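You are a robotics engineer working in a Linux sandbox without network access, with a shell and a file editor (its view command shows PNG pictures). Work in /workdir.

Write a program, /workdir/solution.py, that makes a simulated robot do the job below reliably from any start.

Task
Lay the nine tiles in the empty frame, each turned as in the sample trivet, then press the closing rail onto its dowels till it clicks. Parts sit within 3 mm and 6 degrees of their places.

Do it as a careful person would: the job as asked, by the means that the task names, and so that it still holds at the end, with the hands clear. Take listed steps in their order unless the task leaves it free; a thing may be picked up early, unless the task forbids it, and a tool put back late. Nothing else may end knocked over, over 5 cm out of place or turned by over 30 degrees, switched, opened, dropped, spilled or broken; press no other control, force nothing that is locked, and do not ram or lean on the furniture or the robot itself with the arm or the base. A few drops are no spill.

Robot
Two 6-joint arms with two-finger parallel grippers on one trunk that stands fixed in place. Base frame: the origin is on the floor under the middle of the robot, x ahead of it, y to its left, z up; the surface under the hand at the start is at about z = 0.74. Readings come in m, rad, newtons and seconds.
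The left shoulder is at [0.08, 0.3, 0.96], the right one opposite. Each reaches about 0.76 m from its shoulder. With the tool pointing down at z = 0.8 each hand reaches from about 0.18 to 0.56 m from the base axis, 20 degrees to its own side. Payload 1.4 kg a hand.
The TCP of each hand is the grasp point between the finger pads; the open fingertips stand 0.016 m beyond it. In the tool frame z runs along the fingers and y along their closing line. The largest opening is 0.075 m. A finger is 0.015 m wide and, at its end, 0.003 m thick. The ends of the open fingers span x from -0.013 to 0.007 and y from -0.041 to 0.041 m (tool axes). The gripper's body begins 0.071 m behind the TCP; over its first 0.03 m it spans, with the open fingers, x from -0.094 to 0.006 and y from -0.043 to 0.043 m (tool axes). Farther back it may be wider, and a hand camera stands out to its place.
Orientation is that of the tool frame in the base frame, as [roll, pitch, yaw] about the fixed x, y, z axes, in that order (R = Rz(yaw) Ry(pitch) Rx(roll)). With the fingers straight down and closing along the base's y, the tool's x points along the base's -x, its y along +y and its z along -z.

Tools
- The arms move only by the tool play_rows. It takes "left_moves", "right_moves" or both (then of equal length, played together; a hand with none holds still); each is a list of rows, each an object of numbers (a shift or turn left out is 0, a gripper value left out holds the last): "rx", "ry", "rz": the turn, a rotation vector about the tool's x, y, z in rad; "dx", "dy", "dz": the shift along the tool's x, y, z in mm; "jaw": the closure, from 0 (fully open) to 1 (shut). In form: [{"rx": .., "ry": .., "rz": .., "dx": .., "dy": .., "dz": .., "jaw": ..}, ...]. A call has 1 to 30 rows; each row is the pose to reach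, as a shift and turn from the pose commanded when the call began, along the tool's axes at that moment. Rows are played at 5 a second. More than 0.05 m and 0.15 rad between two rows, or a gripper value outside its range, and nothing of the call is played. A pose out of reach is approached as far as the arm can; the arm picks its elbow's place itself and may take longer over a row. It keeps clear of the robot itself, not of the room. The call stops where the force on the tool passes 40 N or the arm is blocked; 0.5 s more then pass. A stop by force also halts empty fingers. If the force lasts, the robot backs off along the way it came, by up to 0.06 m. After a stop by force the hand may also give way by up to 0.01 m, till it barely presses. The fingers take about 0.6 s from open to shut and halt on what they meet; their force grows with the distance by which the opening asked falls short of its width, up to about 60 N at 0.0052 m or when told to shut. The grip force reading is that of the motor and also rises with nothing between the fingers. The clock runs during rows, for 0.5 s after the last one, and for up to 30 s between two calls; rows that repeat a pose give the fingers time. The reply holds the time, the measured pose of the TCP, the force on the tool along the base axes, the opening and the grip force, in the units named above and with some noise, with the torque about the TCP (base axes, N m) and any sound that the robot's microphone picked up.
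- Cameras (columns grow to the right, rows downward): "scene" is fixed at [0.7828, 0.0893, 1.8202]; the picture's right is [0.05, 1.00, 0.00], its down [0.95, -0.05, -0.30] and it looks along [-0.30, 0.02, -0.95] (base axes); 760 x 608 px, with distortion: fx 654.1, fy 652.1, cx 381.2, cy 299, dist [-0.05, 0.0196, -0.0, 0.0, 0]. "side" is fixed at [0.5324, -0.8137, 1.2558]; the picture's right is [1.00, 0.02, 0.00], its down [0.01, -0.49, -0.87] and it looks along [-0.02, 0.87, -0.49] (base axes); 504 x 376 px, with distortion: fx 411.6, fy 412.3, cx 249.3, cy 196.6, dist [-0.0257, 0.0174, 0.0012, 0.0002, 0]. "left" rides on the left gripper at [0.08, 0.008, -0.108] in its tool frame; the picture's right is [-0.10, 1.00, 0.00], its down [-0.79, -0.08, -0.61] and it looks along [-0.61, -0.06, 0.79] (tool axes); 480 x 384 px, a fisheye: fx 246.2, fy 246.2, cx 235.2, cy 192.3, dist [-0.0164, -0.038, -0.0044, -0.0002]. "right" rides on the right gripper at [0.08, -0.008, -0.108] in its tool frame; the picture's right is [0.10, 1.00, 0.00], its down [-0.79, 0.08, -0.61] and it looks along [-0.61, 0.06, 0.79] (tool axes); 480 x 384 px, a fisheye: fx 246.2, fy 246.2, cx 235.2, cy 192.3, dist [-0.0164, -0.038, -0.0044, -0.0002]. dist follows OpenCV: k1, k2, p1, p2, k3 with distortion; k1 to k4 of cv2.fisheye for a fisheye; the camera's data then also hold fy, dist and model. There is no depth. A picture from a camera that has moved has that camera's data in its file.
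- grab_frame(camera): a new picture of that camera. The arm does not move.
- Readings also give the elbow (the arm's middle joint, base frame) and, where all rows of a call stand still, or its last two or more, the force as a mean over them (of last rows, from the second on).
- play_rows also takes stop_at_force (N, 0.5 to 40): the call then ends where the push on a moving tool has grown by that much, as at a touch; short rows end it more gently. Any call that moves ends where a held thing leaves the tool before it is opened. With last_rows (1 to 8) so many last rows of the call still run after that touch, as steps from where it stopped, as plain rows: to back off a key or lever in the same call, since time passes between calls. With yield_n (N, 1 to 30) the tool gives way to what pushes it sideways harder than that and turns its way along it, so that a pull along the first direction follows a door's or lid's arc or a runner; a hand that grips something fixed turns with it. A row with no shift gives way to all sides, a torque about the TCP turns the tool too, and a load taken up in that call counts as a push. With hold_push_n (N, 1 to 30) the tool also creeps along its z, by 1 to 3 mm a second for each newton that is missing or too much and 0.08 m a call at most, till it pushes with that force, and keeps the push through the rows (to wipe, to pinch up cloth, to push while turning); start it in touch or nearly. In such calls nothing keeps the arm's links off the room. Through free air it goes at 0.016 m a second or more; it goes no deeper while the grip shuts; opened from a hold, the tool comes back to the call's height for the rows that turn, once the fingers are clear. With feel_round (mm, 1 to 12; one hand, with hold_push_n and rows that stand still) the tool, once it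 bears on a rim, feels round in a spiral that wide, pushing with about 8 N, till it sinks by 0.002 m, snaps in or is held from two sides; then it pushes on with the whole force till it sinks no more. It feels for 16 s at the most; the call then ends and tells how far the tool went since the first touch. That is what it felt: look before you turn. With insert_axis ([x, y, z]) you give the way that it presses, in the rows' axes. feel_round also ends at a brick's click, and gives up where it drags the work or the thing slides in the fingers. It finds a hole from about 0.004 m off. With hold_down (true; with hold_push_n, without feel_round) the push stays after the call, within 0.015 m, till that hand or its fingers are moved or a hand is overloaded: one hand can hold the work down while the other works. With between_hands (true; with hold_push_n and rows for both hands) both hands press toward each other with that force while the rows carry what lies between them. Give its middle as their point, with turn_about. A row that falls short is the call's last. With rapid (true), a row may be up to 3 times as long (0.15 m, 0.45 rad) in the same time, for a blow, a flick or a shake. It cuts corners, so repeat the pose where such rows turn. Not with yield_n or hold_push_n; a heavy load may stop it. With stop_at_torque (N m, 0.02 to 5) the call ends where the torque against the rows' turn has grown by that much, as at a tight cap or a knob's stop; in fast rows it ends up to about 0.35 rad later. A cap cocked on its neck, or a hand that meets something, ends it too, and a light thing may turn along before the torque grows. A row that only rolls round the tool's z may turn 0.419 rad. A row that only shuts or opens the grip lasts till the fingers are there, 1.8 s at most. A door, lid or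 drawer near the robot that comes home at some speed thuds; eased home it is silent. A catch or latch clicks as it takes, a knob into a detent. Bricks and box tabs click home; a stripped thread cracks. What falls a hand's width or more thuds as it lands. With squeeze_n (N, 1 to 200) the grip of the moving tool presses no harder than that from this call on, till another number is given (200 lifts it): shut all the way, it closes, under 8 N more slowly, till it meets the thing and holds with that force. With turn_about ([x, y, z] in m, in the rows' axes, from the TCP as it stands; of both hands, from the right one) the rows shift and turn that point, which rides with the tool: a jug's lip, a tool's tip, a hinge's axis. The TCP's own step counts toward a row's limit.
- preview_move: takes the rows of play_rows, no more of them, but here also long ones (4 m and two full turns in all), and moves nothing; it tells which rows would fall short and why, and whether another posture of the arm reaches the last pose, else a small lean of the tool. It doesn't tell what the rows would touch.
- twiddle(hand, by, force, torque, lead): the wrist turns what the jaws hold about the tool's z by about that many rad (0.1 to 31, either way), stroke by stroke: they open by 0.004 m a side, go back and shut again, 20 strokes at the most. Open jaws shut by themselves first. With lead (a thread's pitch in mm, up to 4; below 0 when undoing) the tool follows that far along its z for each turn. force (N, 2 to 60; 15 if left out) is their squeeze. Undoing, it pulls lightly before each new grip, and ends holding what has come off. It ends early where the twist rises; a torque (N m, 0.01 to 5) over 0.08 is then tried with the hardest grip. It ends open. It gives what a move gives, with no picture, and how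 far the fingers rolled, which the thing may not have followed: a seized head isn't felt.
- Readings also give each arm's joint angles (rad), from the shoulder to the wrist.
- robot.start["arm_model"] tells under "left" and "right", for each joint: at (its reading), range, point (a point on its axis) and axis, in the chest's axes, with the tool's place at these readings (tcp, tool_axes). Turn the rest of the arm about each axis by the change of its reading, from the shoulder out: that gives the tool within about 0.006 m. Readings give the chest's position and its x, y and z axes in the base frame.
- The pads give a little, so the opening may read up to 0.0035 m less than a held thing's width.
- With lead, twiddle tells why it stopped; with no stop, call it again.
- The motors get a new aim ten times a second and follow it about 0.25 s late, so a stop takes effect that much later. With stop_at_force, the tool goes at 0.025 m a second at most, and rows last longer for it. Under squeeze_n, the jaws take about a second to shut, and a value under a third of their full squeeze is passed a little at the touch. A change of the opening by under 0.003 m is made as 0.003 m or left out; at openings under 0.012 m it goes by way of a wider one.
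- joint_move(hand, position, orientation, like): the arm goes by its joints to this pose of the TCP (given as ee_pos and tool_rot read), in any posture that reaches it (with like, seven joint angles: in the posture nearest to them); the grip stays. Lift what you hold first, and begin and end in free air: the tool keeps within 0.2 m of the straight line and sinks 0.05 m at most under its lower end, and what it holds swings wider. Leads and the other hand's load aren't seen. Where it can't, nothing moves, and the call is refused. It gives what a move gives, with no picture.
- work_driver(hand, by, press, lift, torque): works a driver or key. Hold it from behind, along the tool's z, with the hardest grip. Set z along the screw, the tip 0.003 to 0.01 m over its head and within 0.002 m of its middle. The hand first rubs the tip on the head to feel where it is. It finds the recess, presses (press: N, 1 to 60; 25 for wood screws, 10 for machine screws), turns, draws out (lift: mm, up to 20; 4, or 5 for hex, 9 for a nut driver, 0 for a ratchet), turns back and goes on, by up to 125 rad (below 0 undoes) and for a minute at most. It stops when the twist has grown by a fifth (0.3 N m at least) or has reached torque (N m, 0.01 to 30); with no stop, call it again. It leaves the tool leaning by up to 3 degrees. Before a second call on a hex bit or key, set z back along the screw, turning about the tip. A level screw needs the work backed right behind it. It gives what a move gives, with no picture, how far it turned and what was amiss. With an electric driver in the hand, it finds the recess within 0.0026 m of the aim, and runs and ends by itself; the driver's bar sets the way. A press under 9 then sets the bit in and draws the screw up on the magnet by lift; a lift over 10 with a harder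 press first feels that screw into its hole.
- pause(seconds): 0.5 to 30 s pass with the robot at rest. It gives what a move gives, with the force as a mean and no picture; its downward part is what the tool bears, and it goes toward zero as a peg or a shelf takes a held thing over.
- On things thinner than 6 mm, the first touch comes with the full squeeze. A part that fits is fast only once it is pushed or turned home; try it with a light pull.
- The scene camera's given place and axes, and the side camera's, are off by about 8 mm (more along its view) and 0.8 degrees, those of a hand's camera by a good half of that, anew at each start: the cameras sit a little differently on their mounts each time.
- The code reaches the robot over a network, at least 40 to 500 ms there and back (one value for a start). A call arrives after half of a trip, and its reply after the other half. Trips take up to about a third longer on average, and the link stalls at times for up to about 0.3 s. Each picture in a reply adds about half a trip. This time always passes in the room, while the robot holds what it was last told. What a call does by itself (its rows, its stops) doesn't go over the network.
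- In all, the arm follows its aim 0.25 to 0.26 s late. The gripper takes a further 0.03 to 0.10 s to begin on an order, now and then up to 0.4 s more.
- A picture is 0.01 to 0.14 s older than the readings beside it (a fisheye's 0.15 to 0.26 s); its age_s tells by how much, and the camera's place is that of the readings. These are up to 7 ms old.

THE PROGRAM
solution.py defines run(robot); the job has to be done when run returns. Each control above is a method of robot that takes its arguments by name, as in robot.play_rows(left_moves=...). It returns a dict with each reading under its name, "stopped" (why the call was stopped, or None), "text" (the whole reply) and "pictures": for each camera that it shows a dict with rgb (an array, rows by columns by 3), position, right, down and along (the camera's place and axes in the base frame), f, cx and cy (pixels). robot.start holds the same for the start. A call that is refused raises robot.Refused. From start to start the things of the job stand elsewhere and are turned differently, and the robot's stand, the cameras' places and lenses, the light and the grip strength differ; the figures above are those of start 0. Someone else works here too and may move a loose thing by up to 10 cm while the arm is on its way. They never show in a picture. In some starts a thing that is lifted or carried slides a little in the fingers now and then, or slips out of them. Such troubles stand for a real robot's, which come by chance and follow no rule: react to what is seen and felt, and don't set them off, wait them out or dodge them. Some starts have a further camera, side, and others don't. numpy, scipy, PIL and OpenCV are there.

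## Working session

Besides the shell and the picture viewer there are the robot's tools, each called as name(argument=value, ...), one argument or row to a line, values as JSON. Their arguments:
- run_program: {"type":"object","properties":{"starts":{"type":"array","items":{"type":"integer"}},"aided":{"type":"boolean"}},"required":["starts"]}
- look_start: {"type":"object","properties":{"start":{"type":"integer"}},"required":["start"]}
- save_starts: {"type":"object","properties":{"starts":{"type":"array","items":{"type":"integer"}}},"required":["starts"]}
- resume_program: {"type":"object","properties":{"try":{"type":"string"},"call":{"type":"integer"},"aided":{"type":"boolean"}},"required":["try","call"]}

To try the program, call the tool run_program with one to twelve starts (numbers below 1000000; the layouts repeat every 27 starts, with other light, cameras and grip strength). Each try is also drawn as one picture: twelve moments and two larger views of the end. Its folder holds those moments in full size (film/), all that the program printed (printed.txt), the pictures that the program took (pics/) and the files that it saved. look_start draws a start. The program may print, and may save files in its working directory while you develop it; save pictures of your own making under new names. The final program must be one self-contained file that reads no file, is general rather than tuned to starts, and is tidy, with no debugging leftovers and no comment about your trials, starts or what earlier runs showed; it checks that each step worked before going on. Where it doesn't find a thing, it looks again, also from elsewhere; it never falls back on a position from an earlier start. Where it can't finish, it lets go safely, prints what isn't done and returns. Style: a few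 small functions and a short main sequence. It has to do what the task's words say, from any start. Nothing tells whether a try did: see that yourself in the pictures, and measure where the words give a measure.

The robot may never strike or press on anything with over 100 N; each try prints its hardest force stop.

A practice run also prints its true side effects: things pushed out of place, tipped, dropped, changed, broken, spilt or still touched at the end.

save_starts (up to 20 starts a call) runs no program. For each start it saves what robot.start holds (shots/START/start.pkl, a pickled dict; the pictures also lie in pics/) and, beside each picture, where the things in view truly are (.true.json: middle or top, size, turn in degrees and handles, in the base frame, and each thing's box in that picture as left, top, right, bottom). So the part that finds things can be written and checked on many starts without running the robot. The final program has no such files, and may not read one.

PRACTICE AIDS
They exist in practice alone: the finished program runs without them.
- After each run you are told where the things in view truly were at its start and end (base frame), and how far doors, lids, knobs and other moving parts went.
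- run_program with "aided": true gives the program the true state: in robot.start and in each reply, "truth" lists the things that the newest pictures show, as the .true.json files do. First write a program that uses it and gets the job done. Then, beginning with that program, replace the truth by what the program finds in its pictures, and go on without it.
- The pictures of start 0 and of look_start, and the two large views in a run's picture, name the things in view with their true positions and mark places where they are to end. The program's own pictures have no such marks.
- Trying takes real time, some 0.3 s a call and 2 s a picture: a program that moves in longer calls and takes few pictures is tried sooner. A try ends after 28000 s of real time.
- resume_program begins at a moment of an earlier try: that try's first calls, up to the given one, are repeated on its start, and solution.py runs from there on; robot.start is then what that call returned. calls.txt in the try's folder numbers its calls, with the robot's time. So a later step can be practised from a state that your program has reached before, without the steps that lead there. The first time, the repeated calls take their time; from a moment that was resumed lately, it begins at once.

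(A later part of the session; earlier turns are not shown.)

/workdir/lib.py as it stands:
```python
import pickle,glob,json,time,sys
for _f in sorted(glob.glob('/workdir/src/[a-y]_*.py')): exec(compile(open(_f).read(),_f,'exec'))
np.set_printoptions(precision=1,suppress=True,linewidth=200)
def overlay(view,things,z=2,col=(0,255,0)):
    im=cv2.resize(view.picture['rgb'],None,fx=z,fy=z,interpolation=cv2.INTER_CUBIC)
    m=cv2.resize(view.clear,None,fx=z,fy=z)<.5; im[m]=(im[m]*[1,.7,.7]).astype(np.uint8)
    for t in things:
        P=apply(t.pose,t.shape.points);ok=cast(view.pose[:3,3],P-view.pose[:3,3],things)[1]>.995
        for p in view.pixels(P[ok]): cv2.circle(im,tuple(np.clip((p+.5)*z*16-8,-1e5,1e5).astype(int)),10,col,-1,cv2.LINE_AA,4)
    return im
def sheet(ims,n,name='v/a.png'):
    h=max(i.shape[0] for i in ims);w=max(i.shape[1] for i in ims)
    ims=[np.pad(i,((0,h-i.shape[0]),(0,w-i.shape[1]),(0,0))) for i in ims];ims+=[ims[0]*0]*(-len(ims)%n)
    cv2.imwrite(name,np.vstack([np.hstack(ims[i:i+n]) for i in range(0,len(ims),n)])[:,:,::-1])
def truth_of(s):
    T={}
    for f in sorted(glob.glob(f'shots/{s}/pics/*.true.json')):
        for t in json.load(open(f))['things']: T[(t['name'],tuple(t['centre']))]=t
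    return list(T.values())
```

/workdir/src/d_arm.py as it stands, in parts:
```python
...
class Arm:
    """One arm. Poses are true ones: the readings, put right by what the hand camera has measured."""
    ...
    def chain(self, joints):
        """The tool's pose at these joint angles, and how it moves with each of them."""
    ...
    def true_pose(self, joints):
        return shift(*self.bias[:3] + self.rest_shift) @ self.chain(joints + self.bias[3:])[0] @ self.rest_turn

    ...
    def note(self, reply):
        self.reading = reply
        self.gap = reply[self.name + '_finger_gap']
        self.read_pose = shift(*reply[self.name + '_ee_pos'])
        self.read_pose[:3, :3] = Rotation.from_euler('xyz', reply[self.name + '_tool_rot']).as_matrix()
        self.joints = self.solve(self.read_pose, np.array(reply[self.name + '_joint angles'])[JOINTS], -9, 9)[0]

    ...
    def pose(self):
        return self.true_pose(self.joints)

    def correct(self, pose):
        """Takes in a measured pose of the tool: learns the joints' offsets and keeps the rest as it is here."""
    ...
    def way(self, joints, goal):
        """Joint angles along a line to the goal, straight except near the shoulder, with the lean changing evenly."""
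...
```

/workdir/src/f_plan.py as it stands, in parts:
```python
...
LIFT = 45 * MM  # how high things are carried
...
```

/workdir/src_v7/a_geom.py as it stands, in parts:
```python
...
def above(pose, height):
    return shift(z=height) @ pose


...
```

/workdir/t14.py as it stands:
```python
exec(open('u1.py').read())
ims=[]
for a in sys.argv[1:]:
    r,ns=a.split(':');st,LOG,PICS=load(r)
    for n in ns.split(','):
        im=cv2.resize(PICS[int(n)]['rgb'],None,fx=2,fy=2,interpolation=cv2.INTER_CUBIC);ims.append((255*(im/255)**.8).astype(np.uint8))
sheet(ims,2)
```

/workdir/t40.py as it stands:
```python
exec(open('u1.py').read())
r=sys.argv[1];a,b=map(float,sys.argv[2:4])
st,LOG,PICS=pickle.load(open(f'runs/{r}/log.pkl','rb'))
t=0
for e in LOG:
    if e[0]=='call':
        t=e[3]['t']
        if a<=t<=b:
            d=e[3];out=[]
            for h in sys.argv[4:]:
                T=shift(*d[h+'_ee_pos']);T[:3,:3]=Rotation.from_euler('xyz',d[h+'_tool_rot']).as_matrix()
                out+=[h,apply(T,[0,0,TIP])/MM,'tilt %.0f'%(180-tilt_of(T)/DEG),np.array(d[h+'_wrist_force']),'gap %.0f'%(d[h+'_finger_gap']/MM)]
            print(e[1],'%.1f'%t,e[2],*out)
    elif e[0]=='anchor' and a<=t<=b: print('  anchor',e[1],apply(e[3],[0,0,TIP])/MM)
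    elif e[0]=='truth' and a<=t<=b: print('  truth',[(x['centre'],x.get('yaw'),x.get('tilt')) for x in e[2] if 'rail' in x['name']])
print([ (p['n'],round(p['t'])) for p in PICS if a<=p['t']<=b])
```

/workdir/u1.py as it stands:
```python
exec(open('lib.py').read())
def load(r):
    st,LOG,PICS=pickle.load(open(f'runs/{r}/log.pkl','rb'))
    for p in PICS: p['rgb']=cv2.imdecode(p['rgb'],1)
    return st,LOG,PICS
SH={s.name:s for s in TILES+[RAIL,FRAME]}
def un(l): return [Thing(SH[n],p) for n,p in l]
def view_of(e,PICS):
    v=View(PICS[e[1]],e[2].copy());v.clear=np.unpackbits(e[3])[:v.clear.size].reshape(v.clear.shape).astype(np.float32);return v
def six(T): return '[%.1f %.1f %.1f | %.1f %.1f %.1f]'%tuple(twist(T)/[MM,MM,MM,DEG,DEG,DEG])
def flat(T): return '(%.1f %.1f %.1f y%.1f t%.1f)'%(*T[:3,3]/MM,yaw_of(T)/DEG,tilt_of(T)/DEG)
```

```bash
cd /workdir; for r in 028_start56 029_start98; do echo == $r; grep -v "SEAT\|STATE\|gap asked\|MAP\|frame ag" runs/$r/printed.txt | cut -c1-150 | head -32; done; grep -B12 -A3 "40 N\|stopped" runs/025_start98/printed.txt | grep -v "STATE\|gap asked" | cut -c1-200 | head -60
```

```text
== 028_start56
 1112     p1 rail ag 0.71 [-1.9 3.3 5.6 | -2.1 1.4 8.2]
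 1112 STEP put_down right rail (363.7 -99.4 756.6 y86.3 t2.5) lean 0 -> None (260.0 0.0 751.0 y90.1 t0.0)
 1122     p2 rail ag 0.58 [-1.2 0.7 6.7 | 2.0 -0.9 0.8]
 1124     p3 rail ag 0.56 [-1.4 -0.3 2.3 | 1.9 -1.2 -0.2]
 1136    TEXT 17 ['stopped in row 3 (right hand): the held thing left the tool; the commanded pose is now the measured one']
Trying again: the right arm stopped: stopped in row 3 (right hand): the held thing left the tool; the commanded pose is now the measured one.
 1155     p5 rail ag 0.67 [1.5 1.2 4.8 | -1.2 -0.9 -0.4]
 1155 STEP put_down right rail (367.0 -101.5 755.8 y87.1 t1.5) lean 0 -> None (260.0 0.0 751.0 y90.1 t0.0)
 1165     p6 rail ag 0.40 [3.0 -0.7 -6.5 | -0.7 -2.7 -0.9]
 1168     p7 rail ag 0.56 [-0.7 -0.8 28.4 | -4.1 3.0 0.1]
Trying again: the fingers did not close on the rail.
 1193     p9 rail ag 0.61 [1.8 3.2 -27.3 | 4.2 -3.3 0.1]
 1193 STEP put_down right rail (366.6 -101.9 756.6 y87.3 t1.7) lean 10 -> None (260.0 0.0 751.0 y90.1 t0.0)
 1205     p10 rail ag 0.44 [1.7 1.0 -1.3 | 0.9 2.6 -0.9]
 1207     p11 rail ag 0.56 [-0.3 0.9 0.4 | 1.1 0.7 0.4]
Trying again: the rail stood on its edge.
 1240     p13 blue tile ag 0.97 [-0.2 0.6 0.6 | 0.4 -0.1 0.1]
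 1240     p13 blue tile ag 0.87 [1.4 -0.3 1.7 | 0.2 -1.2 0.4]
 1240     p13 yellow tile ag 0.94 [0.1 -1.3 -1.4 | -0.9 -0.1 0.1]
 1240    tile (-48.8 51.3 11.0 y89.9 t0.0) (-48.9 -51.4 11.0 y-180.0 t0.0) (-49.6 1.2 11.0 y89.8 t0.0) tips [-130.4    1.7   61.3]
 1240 STEP set_rail right rail (258.4 0.3 751.0 y60.7 t0.0) lean 0 -> None (-85.0 0.0 11.0 y90.0 t0.0)
 1246     p14 rail ag 0.76 [2.8 0.4 10.3 | 0.0 4.7 0.1]
 1248     p15 rail ag 0.76 [-1.2 1.2 -0.9 | 1.2 0.7 0.1]
 1257     p16 rail ag 0.65 [-0.5 -0.1 -3.0 | -0.8 -2.6 -0.3]
 1257    grip (0.4 0.1 -3.0 y-31.9 t177.2) gap 15.8 F 30.1
 1261     p17 rail ag 0.66 [0.9 -0.0 -1.0 | 0.2 -0.3 0.1]
 1261    grip (-0.5 0.2 -2.0 y-23.0 t177.0) gap 15.8 F 31.1
 1261    held vs goal [17.3  7.2 28.2 -4.1  2.5  0.2]
 1264     p18 rail ag 0.76 [-0.6 0.1 -0.4 | -0.6 1.9 0.1]
 1264    grip (0.2 0.1 -1.7 y-99.0 t178.4) gap 15.8 F 31.0
 1264    held vs goal [17.3 -0.4 13.4 -2.1 -0.8  0.2]
 1265     p19 rail ag 0.72 [-0.6 0.2 0.0 | -0.0 0.2 -0.1]
== 029_start98
 1288     p1 rail ag 0.80 [1.8 -5.5 5.2 | 2.1 0.5 0.2]
 1288 STEP put_down right rail (368.6 -78.7 756.2 y-76.9 t2.2) lean 0 -> None (260.0 0.0 751.0 y-89.9 t0.0)
 1308     p2 rail ag 0.61 [-4.8 -4.8 3.7 | -2.6 -0.3 -0.4]
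 1310     p3 rail ag 0.61 [0.5 -1.1 1.0 | -1.9 -0.7 -0.1]
Trying again: the rail stood on its edge.
 1346     p5 blue tile ag 0.92 [-0.2 1.2 1.0 | 0.2 0.9 -0.3]
 1346     p5 blue tile ag 0.97 [-0.0 -0.0 -0.0 | -0.3 -0.1 0.1]
 1346     p5 yellow tile ag 0.95 [0.1 -0.4 -0.3 | -0.5 0.3 -0.2]
 1346    tile (-49.4 51.4 11.0 y89.7 t0.0) (-49.8 -51.3 11.0 y-180.0 t0.0) (-49.4 0.0 11.0 y88.8 t0.0) tips [-129.3    0.8   60.7]
 1346 STEP set_rail right rail (256.8 4.0 751.0 y61.0 t0.0) lean 0 -> None (-85.0 0.0 11.0 y90.0 t0.0)
 1363     p6 rail ag 0.83 [1.5 -3.2 0.7 | -0.4 2.0 0.1]
 1365     p7 rail ag 0.83 [-2.6 1.6 -0.3 | -0.6 0.1 0.2]
 1374     p8 rail ag 0.73 [-2.3 -0.1 -1.3 | -0.9 -3.0 -0.3]
 1374    grip (2.0 0.2 -4.9 y-32.5 t176.9) gap 16.2 F 26.2
 1378     p9 rail ag 0.76 [0.3 -0.1 0.1 | -0.0 0.2 0.1]
 1378    grip (1.8 0.2 -5.0 y-34.9 t177.1) gap 16.2 F 25.8
 1378    held vs goal [18.   3.9 29.4 -4.   1.9  0.4]
 1381     p10 rail ag 0.74 [0.4 0.1 -0.5 | -0.2 0.7 -0.0]
 1381    grip (1.4 0.1 -4.4 y-52.6 t177.6) gap 16.2 F 26.6
 1381    held vs goal [16.9  2.  12.3 -1.3 -0.1  0.4]
 1382     p11 rail ag 0.66 [-0.0 0.2 -0.0 | 0.0 0.4 -0.1]
 1382    grip (1.3 -0.1 -3.1 y-35.6 t176.8) gap 16.2 F 25.8
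 1382    held vs goal [18.4  1.3 16.2 -0.3 -0.   0. ]
 1390     p12 rail ag 0.66 [0.1 0.1 -0.0 | 0.0 0.1 -0.0]
 1390    grip (1.2 -0.1 -3.1 y-36.6 t176.9) gap 16.2 F 26.1
 1390    held vs goal [ 2.7 -0.6 16.5  0.3 -0.6 -0.6]
 1398     p13 rail ag 0.68 [-0.2 -0.0 0.0 | 0.0 -0.1 -0.0]
 1398    grip (1.4 -0.1 -3.1 y-35.1 t176.8) gap 16.2 F 25.7
 1398    held vs goal [-0.1 -0.9 13.7  0.6 -0.6  0.2]
 1404     p14 rail ag 0.65 [0.2 0.0 0.0 | 0.0 0.1 0.0]
 1404    grip (1.3 -0.1 -3.1 y-36.3 t176.9) gap 16.2 F 26.0
 1404    held vs goal [-0.1 -0.6 14.8  0.1 -1.5 -0. ]
 1155    tile (-49.5 -0.2 11.0 y88.8 t0.0) tips [-87.6   0.5  54.2]
 1172     p184 frame ag 0.90 [-0.5 1.3 -2.0 | 0.3 0.1 0.0]
 1172     p184 blue tile ag 0.96 [-0.0 -0.1 0.3 | 0.4 1.1 -0.8]
 1172     p184 blue tile ag 0.95 [-0.4 -0.0 -0.3 | -0.5 0.3 0.1]
 1172     p184 yellow tile ag 0.94 [0.1 -0.7 -0.5 | -1.4 0.2 -0.3]
 1172    tile (-49.3 51.3 11.0 y89.7 t0.0) (-49.9 -51.2 11.0 y179.8 t0.0) (-49.5 -0.0 11.0 y88.5 t0.0) tips [-126.1    1.    61.3]
 1172 MAP frame (482.0 11.2 750.0 y-0.6 t0.0) missing [0, 0, 0, 0] call 642
 1172 STEP put_down right rail (662.3 -290.9 751.0 y51.4 t0.0) lean 30 -> None (260.0 0.0 751.0 y90.1 t0.0)
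 1189     p186 rail ag 0.77 [3.9 -5.3 -1.2 | 0.6 1.0 0.2]
 1191     p187 rail ag 0.78 [4.3 -4.2 0.4 | -0.5 -0.6 0.1]
 1209    TEXT 661 ['stopped in row 6 (right hand): the force on the tool passed its limit at 40 N (the readings are from after the stop); the commanded pose is now the measured one']
Trying again: the right arm stopped: stopped in row 6 (right hand): the force on the tool passed its limit at 40 N (the readings are from after the stop); the commanded pose is now the measured one.
 1211    TEXT 662 ['stopped in row 5 (right hand): the force on the tool passed its limit at 40 N (the readings are from after the stop); the commanded pose is now the measured one']
 1229     p189 frame ag 0.91 [0.0 0.1 -0.2 | 0.1 0.0 -0.0]
 1229     p189 blue tile ag 0.92 [-0.1 1.2 1.1 | 0.2 1.0 -0.3]
```

```bash
cd /workdir && python3 t40.py 025_start98 1180 1222 right; python3 - <<'E'
import pickle,numpy as np
np.set_printoptions(precision=2,suppress=True)
st,LOG,P=pickle.load(open('/workdir/runs/025_start98/log.pkl','rb'))
for e in LOG:
    if e[0]=='call' and 650<=e[1]<=665: print(e[1],e[3]['right_joint angles'],e[3]['right_ft_torque'],e[3]['right_grip_force'])
print(st['arm_model']['right']['range'])
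E
sed -n 652,664p runs/025_start98/calls.txt; grep -l "40 N" runs/02[345]*/printed.txt
```

```text
643 1181.4 play_rows right [ 226.2 -464.7  953. ] tilt 6 [ 0.4 -0.3 -0.3] gap 58
644 1182.8 play_rows right [ 226.3 -464.5  953.1] tilt 6 [ 0.9 -0.6  0.6] gap 75
645 1189.2 play_rows right [ 636.9 -334.7  783.3] tilt 31 [ 5.5 -1.5  0.5] gap 75
  truth [([0.665, -0.303, 0.745], -128.0, 0)]
  truth [([0.665, -0.303, 0.745], -128.0, 0)]
  anchor right [ 625.7 -319.8  771.1]
648 1191.3 play_rows right [ 650.  -334.2  772. ] tilt 32 [-12.2   2.4  -0.3] gap 75
  truth [([0.665, -0.303, 0.745], -128.0, 0)]
  anchor right [ 632.7 -320.   759.3]
650 1193.7 play_rows right [ 649.2 -331.8  771. ] tilt 31 [-0.4  0.5  0.5] gap 41
651 1195.1 play_rows right [ 661.3 -334.4  771.6] tilt 33 [-10.3   2.2   0.2] gap 41
652 1196.3 play_rows right [ 660.6 -333.1  781.5] tilt 33 [-4.8  1.3 -1.7] gap 41
653 1197.5 play_rows right [ 656.7 -331.3  766.9] tilt 33 [10.2 -1.3 -0.4] gap 41
654 1198.7 play_rows right [ 662.7 -332.5  784. ] tilt 33 [-7.6  1.4 -0.1] gap 41
655 1200.0 play_rows right [ 659.9 -331.8  771.8] tilt 33 [ 7.4 -1.7  0.9] gap 41
656 1201.2 play_rows right [ 660.  -332.5  781.4] tilt 33 [-8.1  1.5 -0.2] gap 41
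657 1202.6 play_rows right [ 652.3 -332.7  760.1] tilt 32 [14.3 -2.1 -0.9] gap 41
658 1204.0 play_rows right [ 657.8 -332.2  757.5] tilt 33 [10.7 -2.9 -1.1] gap 41
659 1205.2 play_rows right [ 657.9 -332.   760.5] tilt 33 [-5.9  0.9 -0.1] gap 41
660 1207.4 play_rows right [ 659.8 -332.1  767.4] tilt 33 [-8.4  1.9  0.5] gap 16
661 1209.3 play_rows right [ 627.9 -327.3  770.6] tilt 29 [-10.6   2.8   0.2] gap 16
662 1210.9 play_rows right [ 586.9 -322.6  762.5] tilt 25 [-2.8  0.1 -2.3] gap 16
663 1212.1 play_rows right [ 595.  -323.8  773. ] tilt 26 [11.1 -1.5 -0.9] gap 24
664 1218.8 play_rows right [ 242.1 -464.3  955.3] tilt 10 [ 3.3 -2.3  1.3] gap 24
665 1219.9 play_rows right [ 242.9 -463.3  954.7] tilt 10 [-1.   0.7 -0.6] gap 24
666 1220.7 joint_move right [ 243.4 -462.8  955. ] tilt 10 [-0.7 -0.5  0.4] gap 24
667 1221.5 joint_move right [ 243.3 -462.9  954.9] tilt 10 [ 0.9 -0.2  0.2] gap 24
  truth [([0.588, -0.291, 0.745], -130.0, 0)]
[(185, 1189), (186, 1189), (187, 1191), (188, 1222)]
650 [-0.126, 1.255, 0.0, 0.648, 0.878, 1.147, -0.972] [0.02, 0.04, -0.03] 0.0
651 [-0.127, 1.281, 0.0, 0.607, 0.853, 1.143, -0.974] [-0.04, -0.07, 0.03] 0.1
652 [-0.127, 1.274, 0.0, 0.581, 0.888, 1.138, -0.974] [-0.04, -0.03, -0.01] 0.1
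653 [-0.127, 1.293, 0.0, 0.593, 0.878, 1.131, -0.974] [-0.02, 0.09, 0.02] 0.0
654 [-0.126, 1.272, 0.0, 0.578, 0.887, 1.138, -0.976] [0.0, -0.06, -0.01] 0.1
655 [-0.126, 1.286, 0.0, 0.595, 0.871, 1.138, -0.976] [0.02, -0.02, -0.03] 0.0
656 [-0.124, 1.267, 0.0, 0.593, 0.885, 1.145, -0.976] [0.0, -0.1, 0.02] 0.0
657 [-0.127, 1.292, 0.0, 0.62, 0.869, 1.143, -0.976] [-0.04, 0.14, -0.01] 0.1
658 [-0.127, 1.302, 0.0, 0.616, 0.843, 1.136, -0.974] [-0.05, 0.13, 0.02] 0.1
659 [-0.126, 1.293, 0.0, 0.621, 0.843, 1.138, -0.976] [-0.05, -0.05, 0.0] 0.0
660 [-0.126, 1.297, 0.0, 0.59, 0.869, 1.138, -0.976] [0.0, -0.04, 0.03] 27.5
661 [-0.126, 1.293, 0.0, 0.553, 1.038, 1.134, -0.974] [-0.1, -0.01, -0.07] 29.4
662 [-0.126, 1.295, 0.0, 0.569, 1.183, 1.136, -0.974] [-0.01, 0.06, -0.01] 29.7
663 [-0.126, 1.29, 0.0, 0.539, 1.183, 1.138, -0.974] [0.05, 0.08, -0.02] 0.1
664 [-0.641, -0.14, 0.0, 1.977, 1.136, 1.546, -0.665] [-0.02, -0.06, 0.0] 0.1
665 [-0.637, -0.138, 0.0, 1.979, 1.134, 1.546, -0.663] [0.0, -0.01, 0.03] 0.1
[[-2.58309, 3.01942], [-1.53589, 2.05949], [0.0, 0.0], [0.03491, 3.05433], [-1.53589, 1.53589], [0.03491, 3.10669], [-2.05949, 2.05949]]
652 1196.3 s play_rows
653 1197.5 s play_rows
654 1198.7 s play_rows
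655 1200.0 s play_rows
656 1201.2 s play_rows
657 1202.6 s play_rows
658 1204.0 s play_rows
659 1205.2 s play_rows
660 1207.4 s play_rows
661 1209.3 s play_rows
662 1210.9 s play_rows
663 1212.1 s play_rows
664 1218.8 s play_rows
runs/024_start55/printed.txt
runs/024_start61/printed.txt
runs/024_start68/printed.txt
runs/025_start98/printed.txt
```

```bash
cd /workdir && python3 t14.py 025_start98:186,187,185,188; ls runs/025_start98 runs/025_start98/film; python3 - <<'E'
import pickle
st,LOG,P=pickle.load(open('/workdir/runs/025_start98/log.pkl','rb'))
for e in LOG:
    if e[0]=='call' and e[1] in (660,661,662): print(e[3])
E
```

```text
runs/025_start98:
calls.txt
film
film.png
log.pkl
pics
printed.txt
solution.py
states.pkl

runs/025_start98/film:
00_0s.png
01_85s.png
02_170s.png
03_325s.png
04_542s.png
05_709s.png
06_805s.png
07_995s.png
08_1278s.png
09_1473s.png
10_1620s.png
11_1770s.png
{'stopped': None, 't': 1207.4, 'left_ee_pos': [0.2291, 0.4235, 0.97], 'left_tool_rot': [-3.135, 0.009, -3.082], 'left_wrist_force': [-1.0, -1.4, -0.4], 'left_mean force': [-1.16, -1.04, -0.82], 'left_ft_torque': [0.0, -0.03, 0.03], 'left_finger_gap': 0.0749, 'left_grip_force': 0.1, 'left_joint angles': [-0.543, -0.098, 0.0, 1.957, 1.278, 1.56, -0.482], 'left_elbow': [0.0548, 0.297, 1.223], 'right_ee_pos': [0.6535, -0.3381, 0.7808], 'right_tool_rot': [-3.029, 0.564, -2.173], 'right_wrist_force': [-8.4, 1.9, 0.5], 'right_mean force': [-4.92, 0.84, -0.06], 'right_ft_torque': [0.0, -0.04, 0.03], 'right_finger_gap': 0.0158, 'right_grip_force': 27.5, 'right_joint angles': [-0.126, 1.297, 0.0, 0.59, 0.869, 1.138, -0.976], 'right_elbow': [0.3322, -0.334, 1.0308], "right joints allow a turn about the tool's z of": [0.175, -1.047], 'chest position': [0.0001, -0.0001, 0.9599], 'chest axes': [[1.0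, 0.0, 0.0], [0.0, 1.0, 0.0], [0.0, 0.0, 1.0]]}
{'stopped': 'stopped in row 6 (right hand): the force on the tool passed its limit at 40 N (the readings are from after the stop); the commanded pose is now the measured one', 't': 1209.3, 'left_ee_pos': [0.2293, 0.4237, 0.97], 'left_tool_rot': [-3.138, 0.01, -3.082], 'left_wrist_force': [0.1, 0.2, -0.1], 'left_ft_torque': [0.0, 0.01, 0.0], 'left_finger_gap': 0.0749, 'left_grip_force': 0.1, 'left_joint angles': [-0.541, -0.098, 0.0, 1.957, 1.276, 1.562, -0.482], 'left_elbow': [0.0548, 0.297, 1.223], 'right_ee_pos': [0.6234, -0.3336, 0.7846], 'right_tool_rot': [3.119, 0.503, -2.241], 'right_wrist_force': [-10.6, 2.8, 0.2], 'right_ft_torque': [-0.1, -0.01, -0.07], 'right_finger_gap': 0.0162, 'right_grip_force': 29.4, 'right_joint angles': [-0.126, 1.293, 0.0, 0.553, 1.038, 1.134, -0.974], 'right_elbow': [0.332, -0.3341, 1.032], "right joints allow a turn about the tool's z of": [0.175, -1.047], 'chest position': [0.0, -0.0001, 0.9599], 'chest axes': [[1.0, 0.0, 0.0001], [0.0, 1.0, 0.0], [-0.0001, 0.0, 1.0]], 'stops so far': '1, the hardest at 40 N', 'stopped in row 6 (right hand)': 'the force on the tool passed its limit at 40 N (the readings are from after the stop); the commanded pose is now the measured one'}
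{'stopped': 'stopped in row 5 (right hand): the force on the tool passed its limit at 40 N (the readings are from after the stop); the commanded pose is now the measured one', 't': 1210.9, 'left_ee_pos': [0.2293, 0.4236, 0.97], 'left_tool_rot': [-3.136, 0.01, -3.082], 'left_wrist_force': [0.5, 0.0, 0.3], 'left_ft_torque': [0.02, 0.01, -0.02], 'left_finger_gap': 0.0749, 'left_grip_force': 0.1, 'left_joint angles': [-0.541, -0.098, 0.0, 1.957, 1.276, 1.562, -0.482], 'left_elbow': [0.0548, 0.297, 1.223], 'right_ee_pos': [0.5847, -0.3291, 0.7769], 'right_tool_rot': [2.969, 0.412, -2.309], 'right_wrist_force': [-2.8, 0.1, -2.3], 'right_ft_torque': [-0.01, 0.06, -0.01], 'right_finger_gap': 0.0164, 'right_grip_force': 29.7, 'right_joint angles': [-0.126, 1.295, 0.0, 0.569, 1.183, 1.136, -0.974], 'right_elbow': [0.332, -0.3341, 1.032], "right joints allow a turn about the tool's z of": [0.175, -1.047], 'chest position': [0.0001, -0.0001, 0.9599], 'chest axes': [[1.0, 0.0, 0.0], [0.0, 1.0, 0.0], [0.0, 0.0, 1.0]], 'stops so far': '2, the hardest at 40 N', 'stopped in row 5 (right hand)': 'the force on the tool passed its limit at 40 N (the readings are from after the stop); the commanded pose is now the measured one'}
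```

View /workdir/v/a.png

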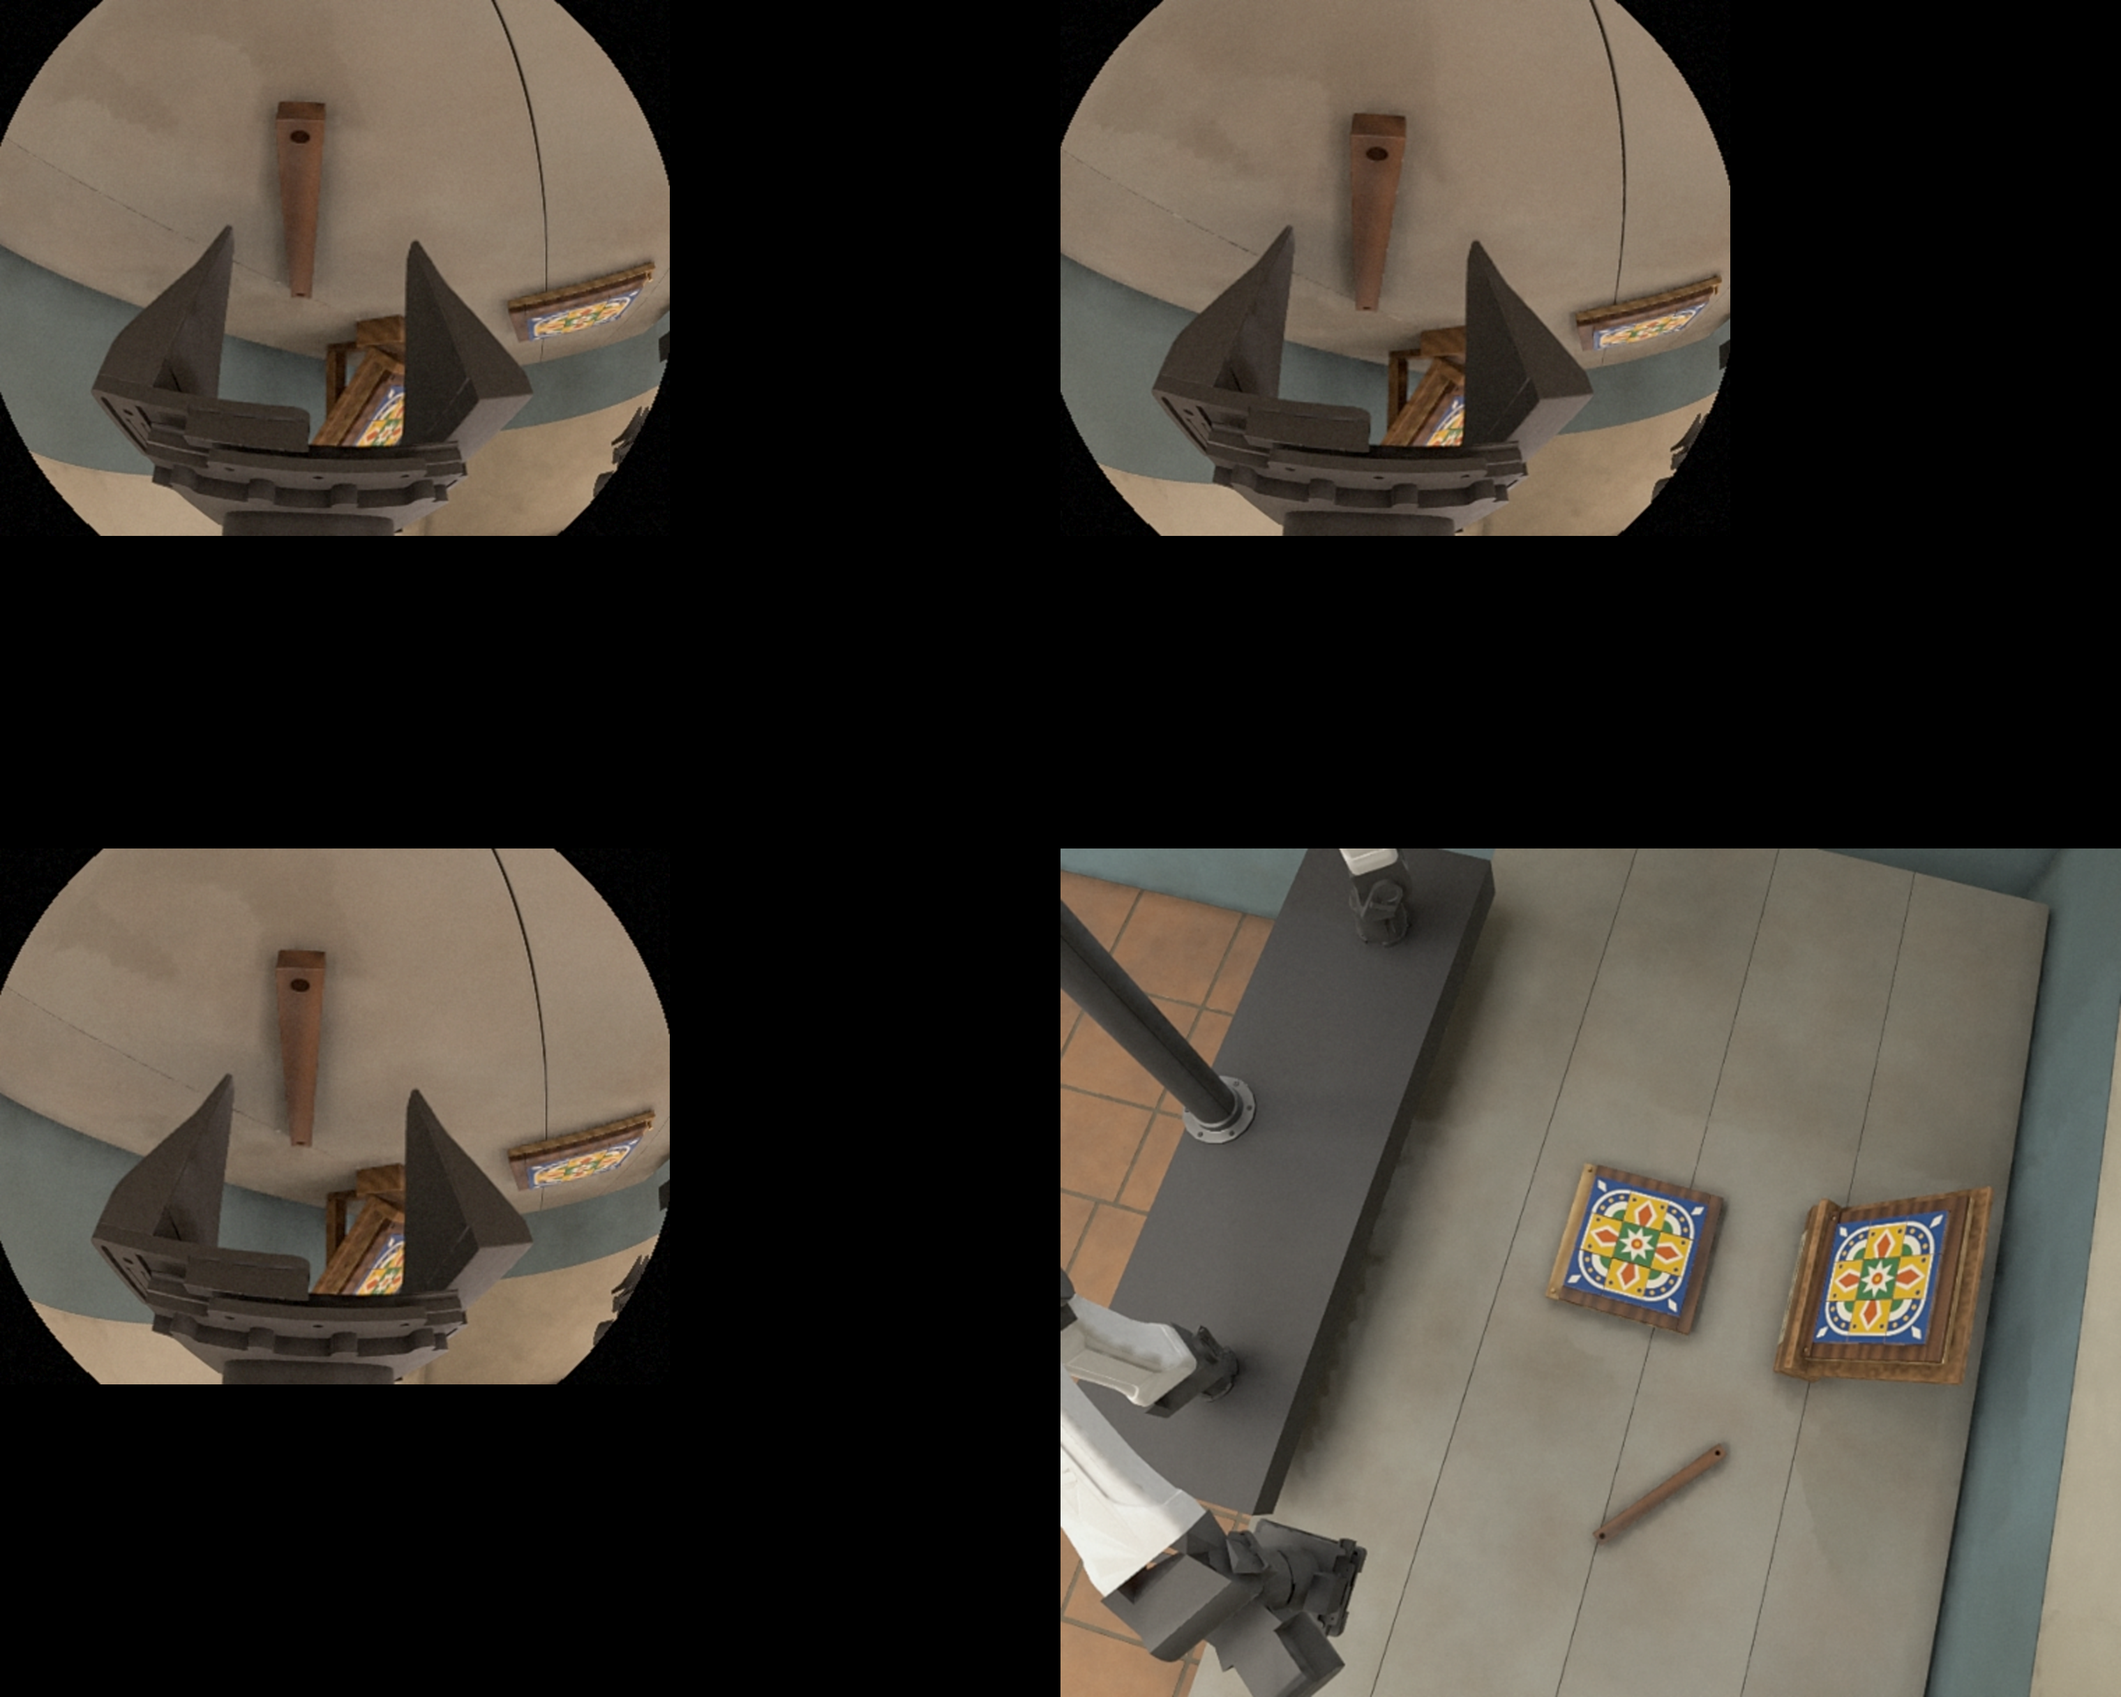

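```bash
cd /workdir && cat > t43.py <<'E'
exec(open('u1.py').read())
np.set_printoptions(precision=3)
r='025_start98'
st,LOG,P=pickle.load(open(f'runs/{r}/log.pkl','rb'));S=pickle.load(open(f'runs/{r}/states.pkl','rb'))
k=max(k for k in S if k<=645);A=pickle.loads(S[k])[0]
a=Arm.__new__(Arm);a.__dict__.update(A[0]);print(a.name,'sag',a.sag,'stic',a.stiction,'bias',a.bias)
R={e[1]:e[3] for e in LOG if e[0]=='call'}
for e in LOG:
    if e[0]=='anchor' and 1185<e[4]<1200: a.joints=e[2];a.correct(e[3]);print('bias',a.bias)
for c in (660,661):
    a.note(R[c]);print(c,a.joints,a.pose[:3,3])
    for j in a.way(a.joints,above(a.pose,LIFT)): print('   ',j,a.true_pose(j)[:3,3], np.linalg.svd(a.chain(j)[1])[1][-1])
E
python3 t43.py
```

```text
right sag [-0.001 -0.001  0.003 -0.005  0.006  0.002] stic [0.002 0.024 0.009 0.011 0.008 0.006] bias [ 0.021  0.009  0.003 -0.001  0.019  0.003  0.078 -0.014  0.007]
bias [ 0.019  0.01   0.003 -0.005  0.019  0.002  0.079 -0.014  0.005]
bias [ 0.017  0.011  0.003 -0.007  0.02   0.001  0.081 -0.015  0.004]
660 [-0.126  1.293  0.596  0.864  1.137 -0.975] [ 0.637 -0.324  0.768]
    [-0.126  1.286  0.584  0.883  1.137 -0.975] [ 0.637 -0.324  0.775] 0.0348011374103211
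    [-0.126  1.274  0.545  0.934  1.137 -0.975] [ 0.637 -0.324  0.79 ] 0.03088229645734334
    [-0.126  1.273  0.484  0.995  1.137 -0.975] [ 0.637 -0.324  0.806] 0.024764126669829144
    [-0.126  1.277  0.45   1.025  1.137 -0.975] [ 0.637 -0.324  0.813] 0.02131997857256306
661 [-0.126  1.292  0.557  1.036  1.133 -0.975] [ 0.607 -0.32   0.775]
    [-0.126  1.283  0.55   1.051  1.133 -0.974] [ 0.607 -0.32   0.781] 0.03129796898311411
    [-0.126  1.265  0.523  1.093  1.133 -0.974] [ 0.607 -0.32   0.797] 0.02859117989805554
    [-0.126  1.257  0.476  1.145  1.133 -0.973] [ 0.606 -0.319  0.813] 0.023941533750792384
    [-0.126  1.257  0.45   1.17   1.133 -0.972] [ 0.606 -0.319  0.82 ] 0.02130741312696034
```

```bash
cd /workdir && ls src && wc -l src/*.py && cat build.sh && ls runs | tail -20
```

```text
a_geom.py
b_things.py
c_vision.py
d_arm.py
e_map.py
f_plan.py
g_skills.py
h_main.py
z_dev.py
  102 src/a_geom.py
  108 src/b_things.py
  258 src/c_vision.py
  268 src/d_arm.py
  178 src/e_map.py
  244 src/f_plan.py
  422 src/g_skills.py
  123 src/h_main.py
   86 src/z_dev.py
 1789 total
#!/bin/bash
# build.sh out.py [extra files]: joins the parts
out=$1; shift; cat /workdir/src/[a-y]_*.py "$@" > $out
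026_start13
026_start15
026_start18
026_start2
026_start20
026_start24
026_start3
026_start5
026_start8
026_start9
027_start13
027_start15
027_start17
027_start18
027_start20
027_start21
027_start3
027_start9
028_start56
029_start98
```

```bash
cd /workdir && cat src/a_*.py src/b_*.py
```

```text
"""Lays nine tiles in a trivet frame as in the sample, then presses the closing rail onto its dowels.

The fixed camera maps the table. All close work is steered by the hand cameras, which measure the
things against the fingers. Tiles go in row by row from the back wall: each is set down a little
short of its cell, where there is room for the fingers, and is then pushed home with the fingertips.
"""
import itertools
from contextlib import suppress
from dataclasses import dataclass, replace

import cv2
import numpy as np
from scipy import fft, ndimage
from scipy.spatial.transform import Rotation

MM = 0.001
DEG = np.pi / 180
QUARTER = np.pi / 2


class Failed(Exception):
    """A step did not work."""


# ---------------------------------------------------------------- poses (4 x 4 matrices)

def shift(x=0.0, y=0.0, z=0.0):
    pose = np.eye(4)
    pose[:3, 3] = x, y, z
    return pose


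def turn(x=0.0, y=0.0, z=0.0):
    pose = np.eye(4)
    pose[:3, :3] = cv2.Rodrigues(np.array([x, y, z], float))[0]
    return pose


def inv(pose):
    return np.linalg.inv(pose)


def norm(vectors):
    return np.linalg.norm(vectors, axis=-1)


def apply(pose, points):
    return np.asarray(points) @ pose[:3, :3].T + pose[:3, 3]


def twist(pose):
    """The shift and the rotation vector of a pose."""
    return np.r_[pose[:3, 3], Rotation.from_matrix(pose[:3, :3]).as_rotvec()]


def untwist(six):
    """The pose with this shift and rotation vector."""
    return shift(*six[:3]) @ turn(*six[3:])


def difference(goal, pose):
    """The shift and the turn, along the base axes, that lead from pose to goal."""
    return np.r_[goal[:3, 3] - pose[:3, 3], twist(goal @ inv(pose))[3:]]


def pose_of(position, axes):
    pose = shift(*position)
    pose[:3, :3] = Rotation.from_matrix(np.transpose(axes)).as_matrix()
    return pose


def yaw_of(pose):
    return np.arctan2(pose[1, 0] - pose[0, 1], pose[0, 0] + pose[1, 1])


def tilt_of(pose):
    return np.arccos(np.clip(pose[2, 2], -1, 1))


def apart(one, other):
    """The distance between two poses, seen from above."""
    return norm(one[:2, 3] - other[:2, 3])


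def level(pose, z):
    """The same place and yaw, lying flat at height z."""
    return shift(pose[0, 3], pose[1, 3], z) @ turn(z=yaw_of(pose))


def above(pose, height):
    return shift(z=height) @ pose


def wrap(angle, period=2 * np.pi):
    return (angle + period / 2) % period - period / 2


def between(corners, count):
    """So many points on each leg of a line through the corners."""
    parts = (np.arange(count)[:, None] + 0.5) / count
    return (corners[:-1, None] + parts * np.diff(corners, axis=0)[:, None]).reshape(-1, corners.shape[1])


# ---------------------------------------------------------------- the things and their looks

TABLE = 0.74
THICK = 11 * MM  # of a tile and of the rail
FLOOR = 10 * MM  # the frame's floor, over the table
PITCH = 51 * MM  # from cell to cell
DOWEL = 85 * MM  # from the frame's middle, along both its axes
ROW_STOPS = {1: 51 * MM, 0: 0.8 * MM, -1: -49.3 * MM}  # where each row lies when it is pushed home
CELLS = [(row, column) for row in (1, 0, -1) for column in (1, -1, 0)]

GREY, PINE, WALNUT, CLAY, BLACK = (135, 135, 125), (190, 150, 90), (85, 55, 40), (125, 85, 60), (20, 15, 10)
BLUE, WHITE, YELLOW, RED, GREEN = (35, 65, 135), (215, 215, 195), (215, 170, 30), (175, 70, 35), (55, 120, 65)


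def ring(x, y, radii):
    angles = np.arange(len(radii)) * 2 * np.pi / len(radii)
    return np.c_[x + radii * np.cos(angles), y + radii * np.sin(angles)]


def disc(x, y, radius):
    return ring(x, y, np.full(int(20 + 1.5 * radius), radius))


def mirrored(*half):
    return np.array([*half, *((-x, y) for x, y in half[::-1] if x)], float)


class Shape:
    """Boxes (low corner, high corner, top colour, side colour) and marks on the first one's top, in mm.

    It looks the same after a turn by period. To count as seen, the share agreement of its edges has to show.
    """

    def __init__(self, name, boxes, marks=(), period=2 * np.pi, margin=0.0, agreement=0.45):
        self.name, self.period, self.margin, self.agreement = name, period, margin, agreement
        self.boxes = [(np.array(low) * MM, np.array(high) * MM, top, 0.7 * np.array(side))
                      for low, high, top, side in boxes]
        self.radius = max(norm(corner[:2]) for box in self.boxes for corner in box[:2])
        self.width = 2 * self.boxes[0][1][1]
        low, high = np.array(boxes[0][0][:2]), np.array(boxes[0][1][:2])
        self.paint = np.full((*(np.round(10 * (high - low)).astype(int)[::-1] + 1), 3), boxes[0][2], np.uint8)
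        edges = [edge for box in boxes for edge in self.box_edges(*box[:2])]
        for colour, outline in marks:
            cv2.fillPoly(self.paint, [np.round(160 * (outline - low)).astype(np.int32)], colour, shift=4)
            edges += [(np.r_[point, 0], np.r_[along, 0]) for point, along in self.mark_edges(outline)
                      if np.all((point > low + 1.5) & (point < high - 1.5))]
        self.points, self.along = np.transpose(edges, (1, 0, 2)) * MM

    @staticmethod
    def box_edges(low, high):
        for axis, side, z in itertools.product((0, 1), (low, high), (low[2], high[2])):
            for value in np.linspace(low[axis] + 2, high[axis] - 2, int((high[axis] - low[axis]) / 6) + 3):
                point = np.array([side[0], side[1], z], float)
                point[axis] = value
                yield point, np.eye(3)[axis]

    @staticmethod
    def mark_edges(outline):
        for corner, side in zip(outline, np.roll(outline, -1, 0) - outline):
            for part in np.linspace(0, 1, int(norm(side) / 4) + 3)[1:-1]:
                yield corner + part * side, side / norm(side)


def tile_shape(name, colour, marks, period=2 * np.pi):
    return Shape(name, [((-25, -25, -11), (25, 25, 0), colour, CLAY)], marks, period)


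TILES = [
    tile_shape('blue tile', BLUE, [
        *((colour, disc(-25, -25, r)) for colour, r in ((WHITE, 42), (BLUE, 37.2), (WHITE, 25.3), (GREEN, 15))),
        *((YELLOW, disc(x, y, 2.75)) for x, y in ((4.7, -15.45), (-2.95, -2.95), (-15.45, 4.7))),
        (WHITE, np.array([(5.8, 5.8), (17.4, 10.1), (20.8, 20.8), (10.1, 17.4)]))]),
    tile_shape('yellow tile', YELLOW, [
        (WHITE, mirrored((25, 13.8), (25, 25))), (BLUE, mirrored((25, 17), (25, 25))),
        (WHITE, mirrored((8.1, -25), (15.2, -7.8), (0, 12))), (RED, mirrored((4, -25), (9.55, -8.3), (0, 5.7))),
        (BLUE, disc(18.6, 6.2, 2.65)), (BLUE, disc(-18.6, 6.2, 2.65))]),
    tile_shape('green tile', GREEN, [
        (WHITE, ring(0, 0, np.tile([24.2, 12], 8))), (RED, disc(0, 0, 7.5)), (YELLOW, disc(0, 0, 2.9))], QUARTER),
]
RAIL = Shape('rail', [((-93.5, -8.5, -11), (93.5, 8.5, 0), WALNUT, WALNUT)],
             [(BLACK, disc(85, 0, 3.3)), (BLACK, disc(-85, 0, 3.3))], np.pi, margin=12 * MM, agreement=0.3)
RAIL_ON_EDGE = Shape('rail', [((-93.5, -5.5, -17), (93.5, 5.5, 0), WALNUT, WALNUT)], (), np.pi, 12 * MM)
WALL_BOXES = [((76.5, -93.8, 0), (93.8, 93.8, 6), WALNUT, WALNUT), ((-76, 76.5, 0), (76.5, 93.8, 6), WALNUT, WALNUT),
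              ((-76, -93.8, 0), (76.5, -76.5, 6), WALNUT, WALNUT)]
FRAME = Shape('frame', [((-93.8, -93.8, -8), (93.8, 93.8, 0), PINE, PINE), *WALL_BOXES], margin=2 * MM, agreement=0.6)
WALLS = Shape('walls', WALL_BOXES + [((-88, y - 3, 0), (-82, y + 3, 10), PINE, PINE) for y in (85, -85)])
EASEL = Shape('easel', [((-165, -120, -60), (110, 120, 5), WALNUT, WALNUT)])
EASEL_TILT = 55 * DEG
RAIL_SEAT = shift(-DOWEL, 0, THICK) @ turn(z=QUARTER)
LEANING = shift(110 * MM, 0, 12 * MM) @ turn(y=28 * DEG)  # a tile that leans on the frame's side


def off_seat(pose):
    """How far the right and the left hole of a rail, posed in the frame's axes, are from their places at home."""
    holes = apply(pose, [(DOWEL, 0, 0), (-DOWEL, 0, 0)])
    return norm(holes[holes[:, 1].argsort()] - [(-DOWEL, -DOWEL, THICK), (-DOWEL, DOWEL, THICK)])


@dataclass(eq=False)
class Thing:
    """The pose is that of the middle of the top; the frame's is on its floor, with x toward the back wall."""
    shape: Shape
    pose: np.ndarray

    def moved(self, motion):
        return Thing(self.shape, motion @ self.pose)
```

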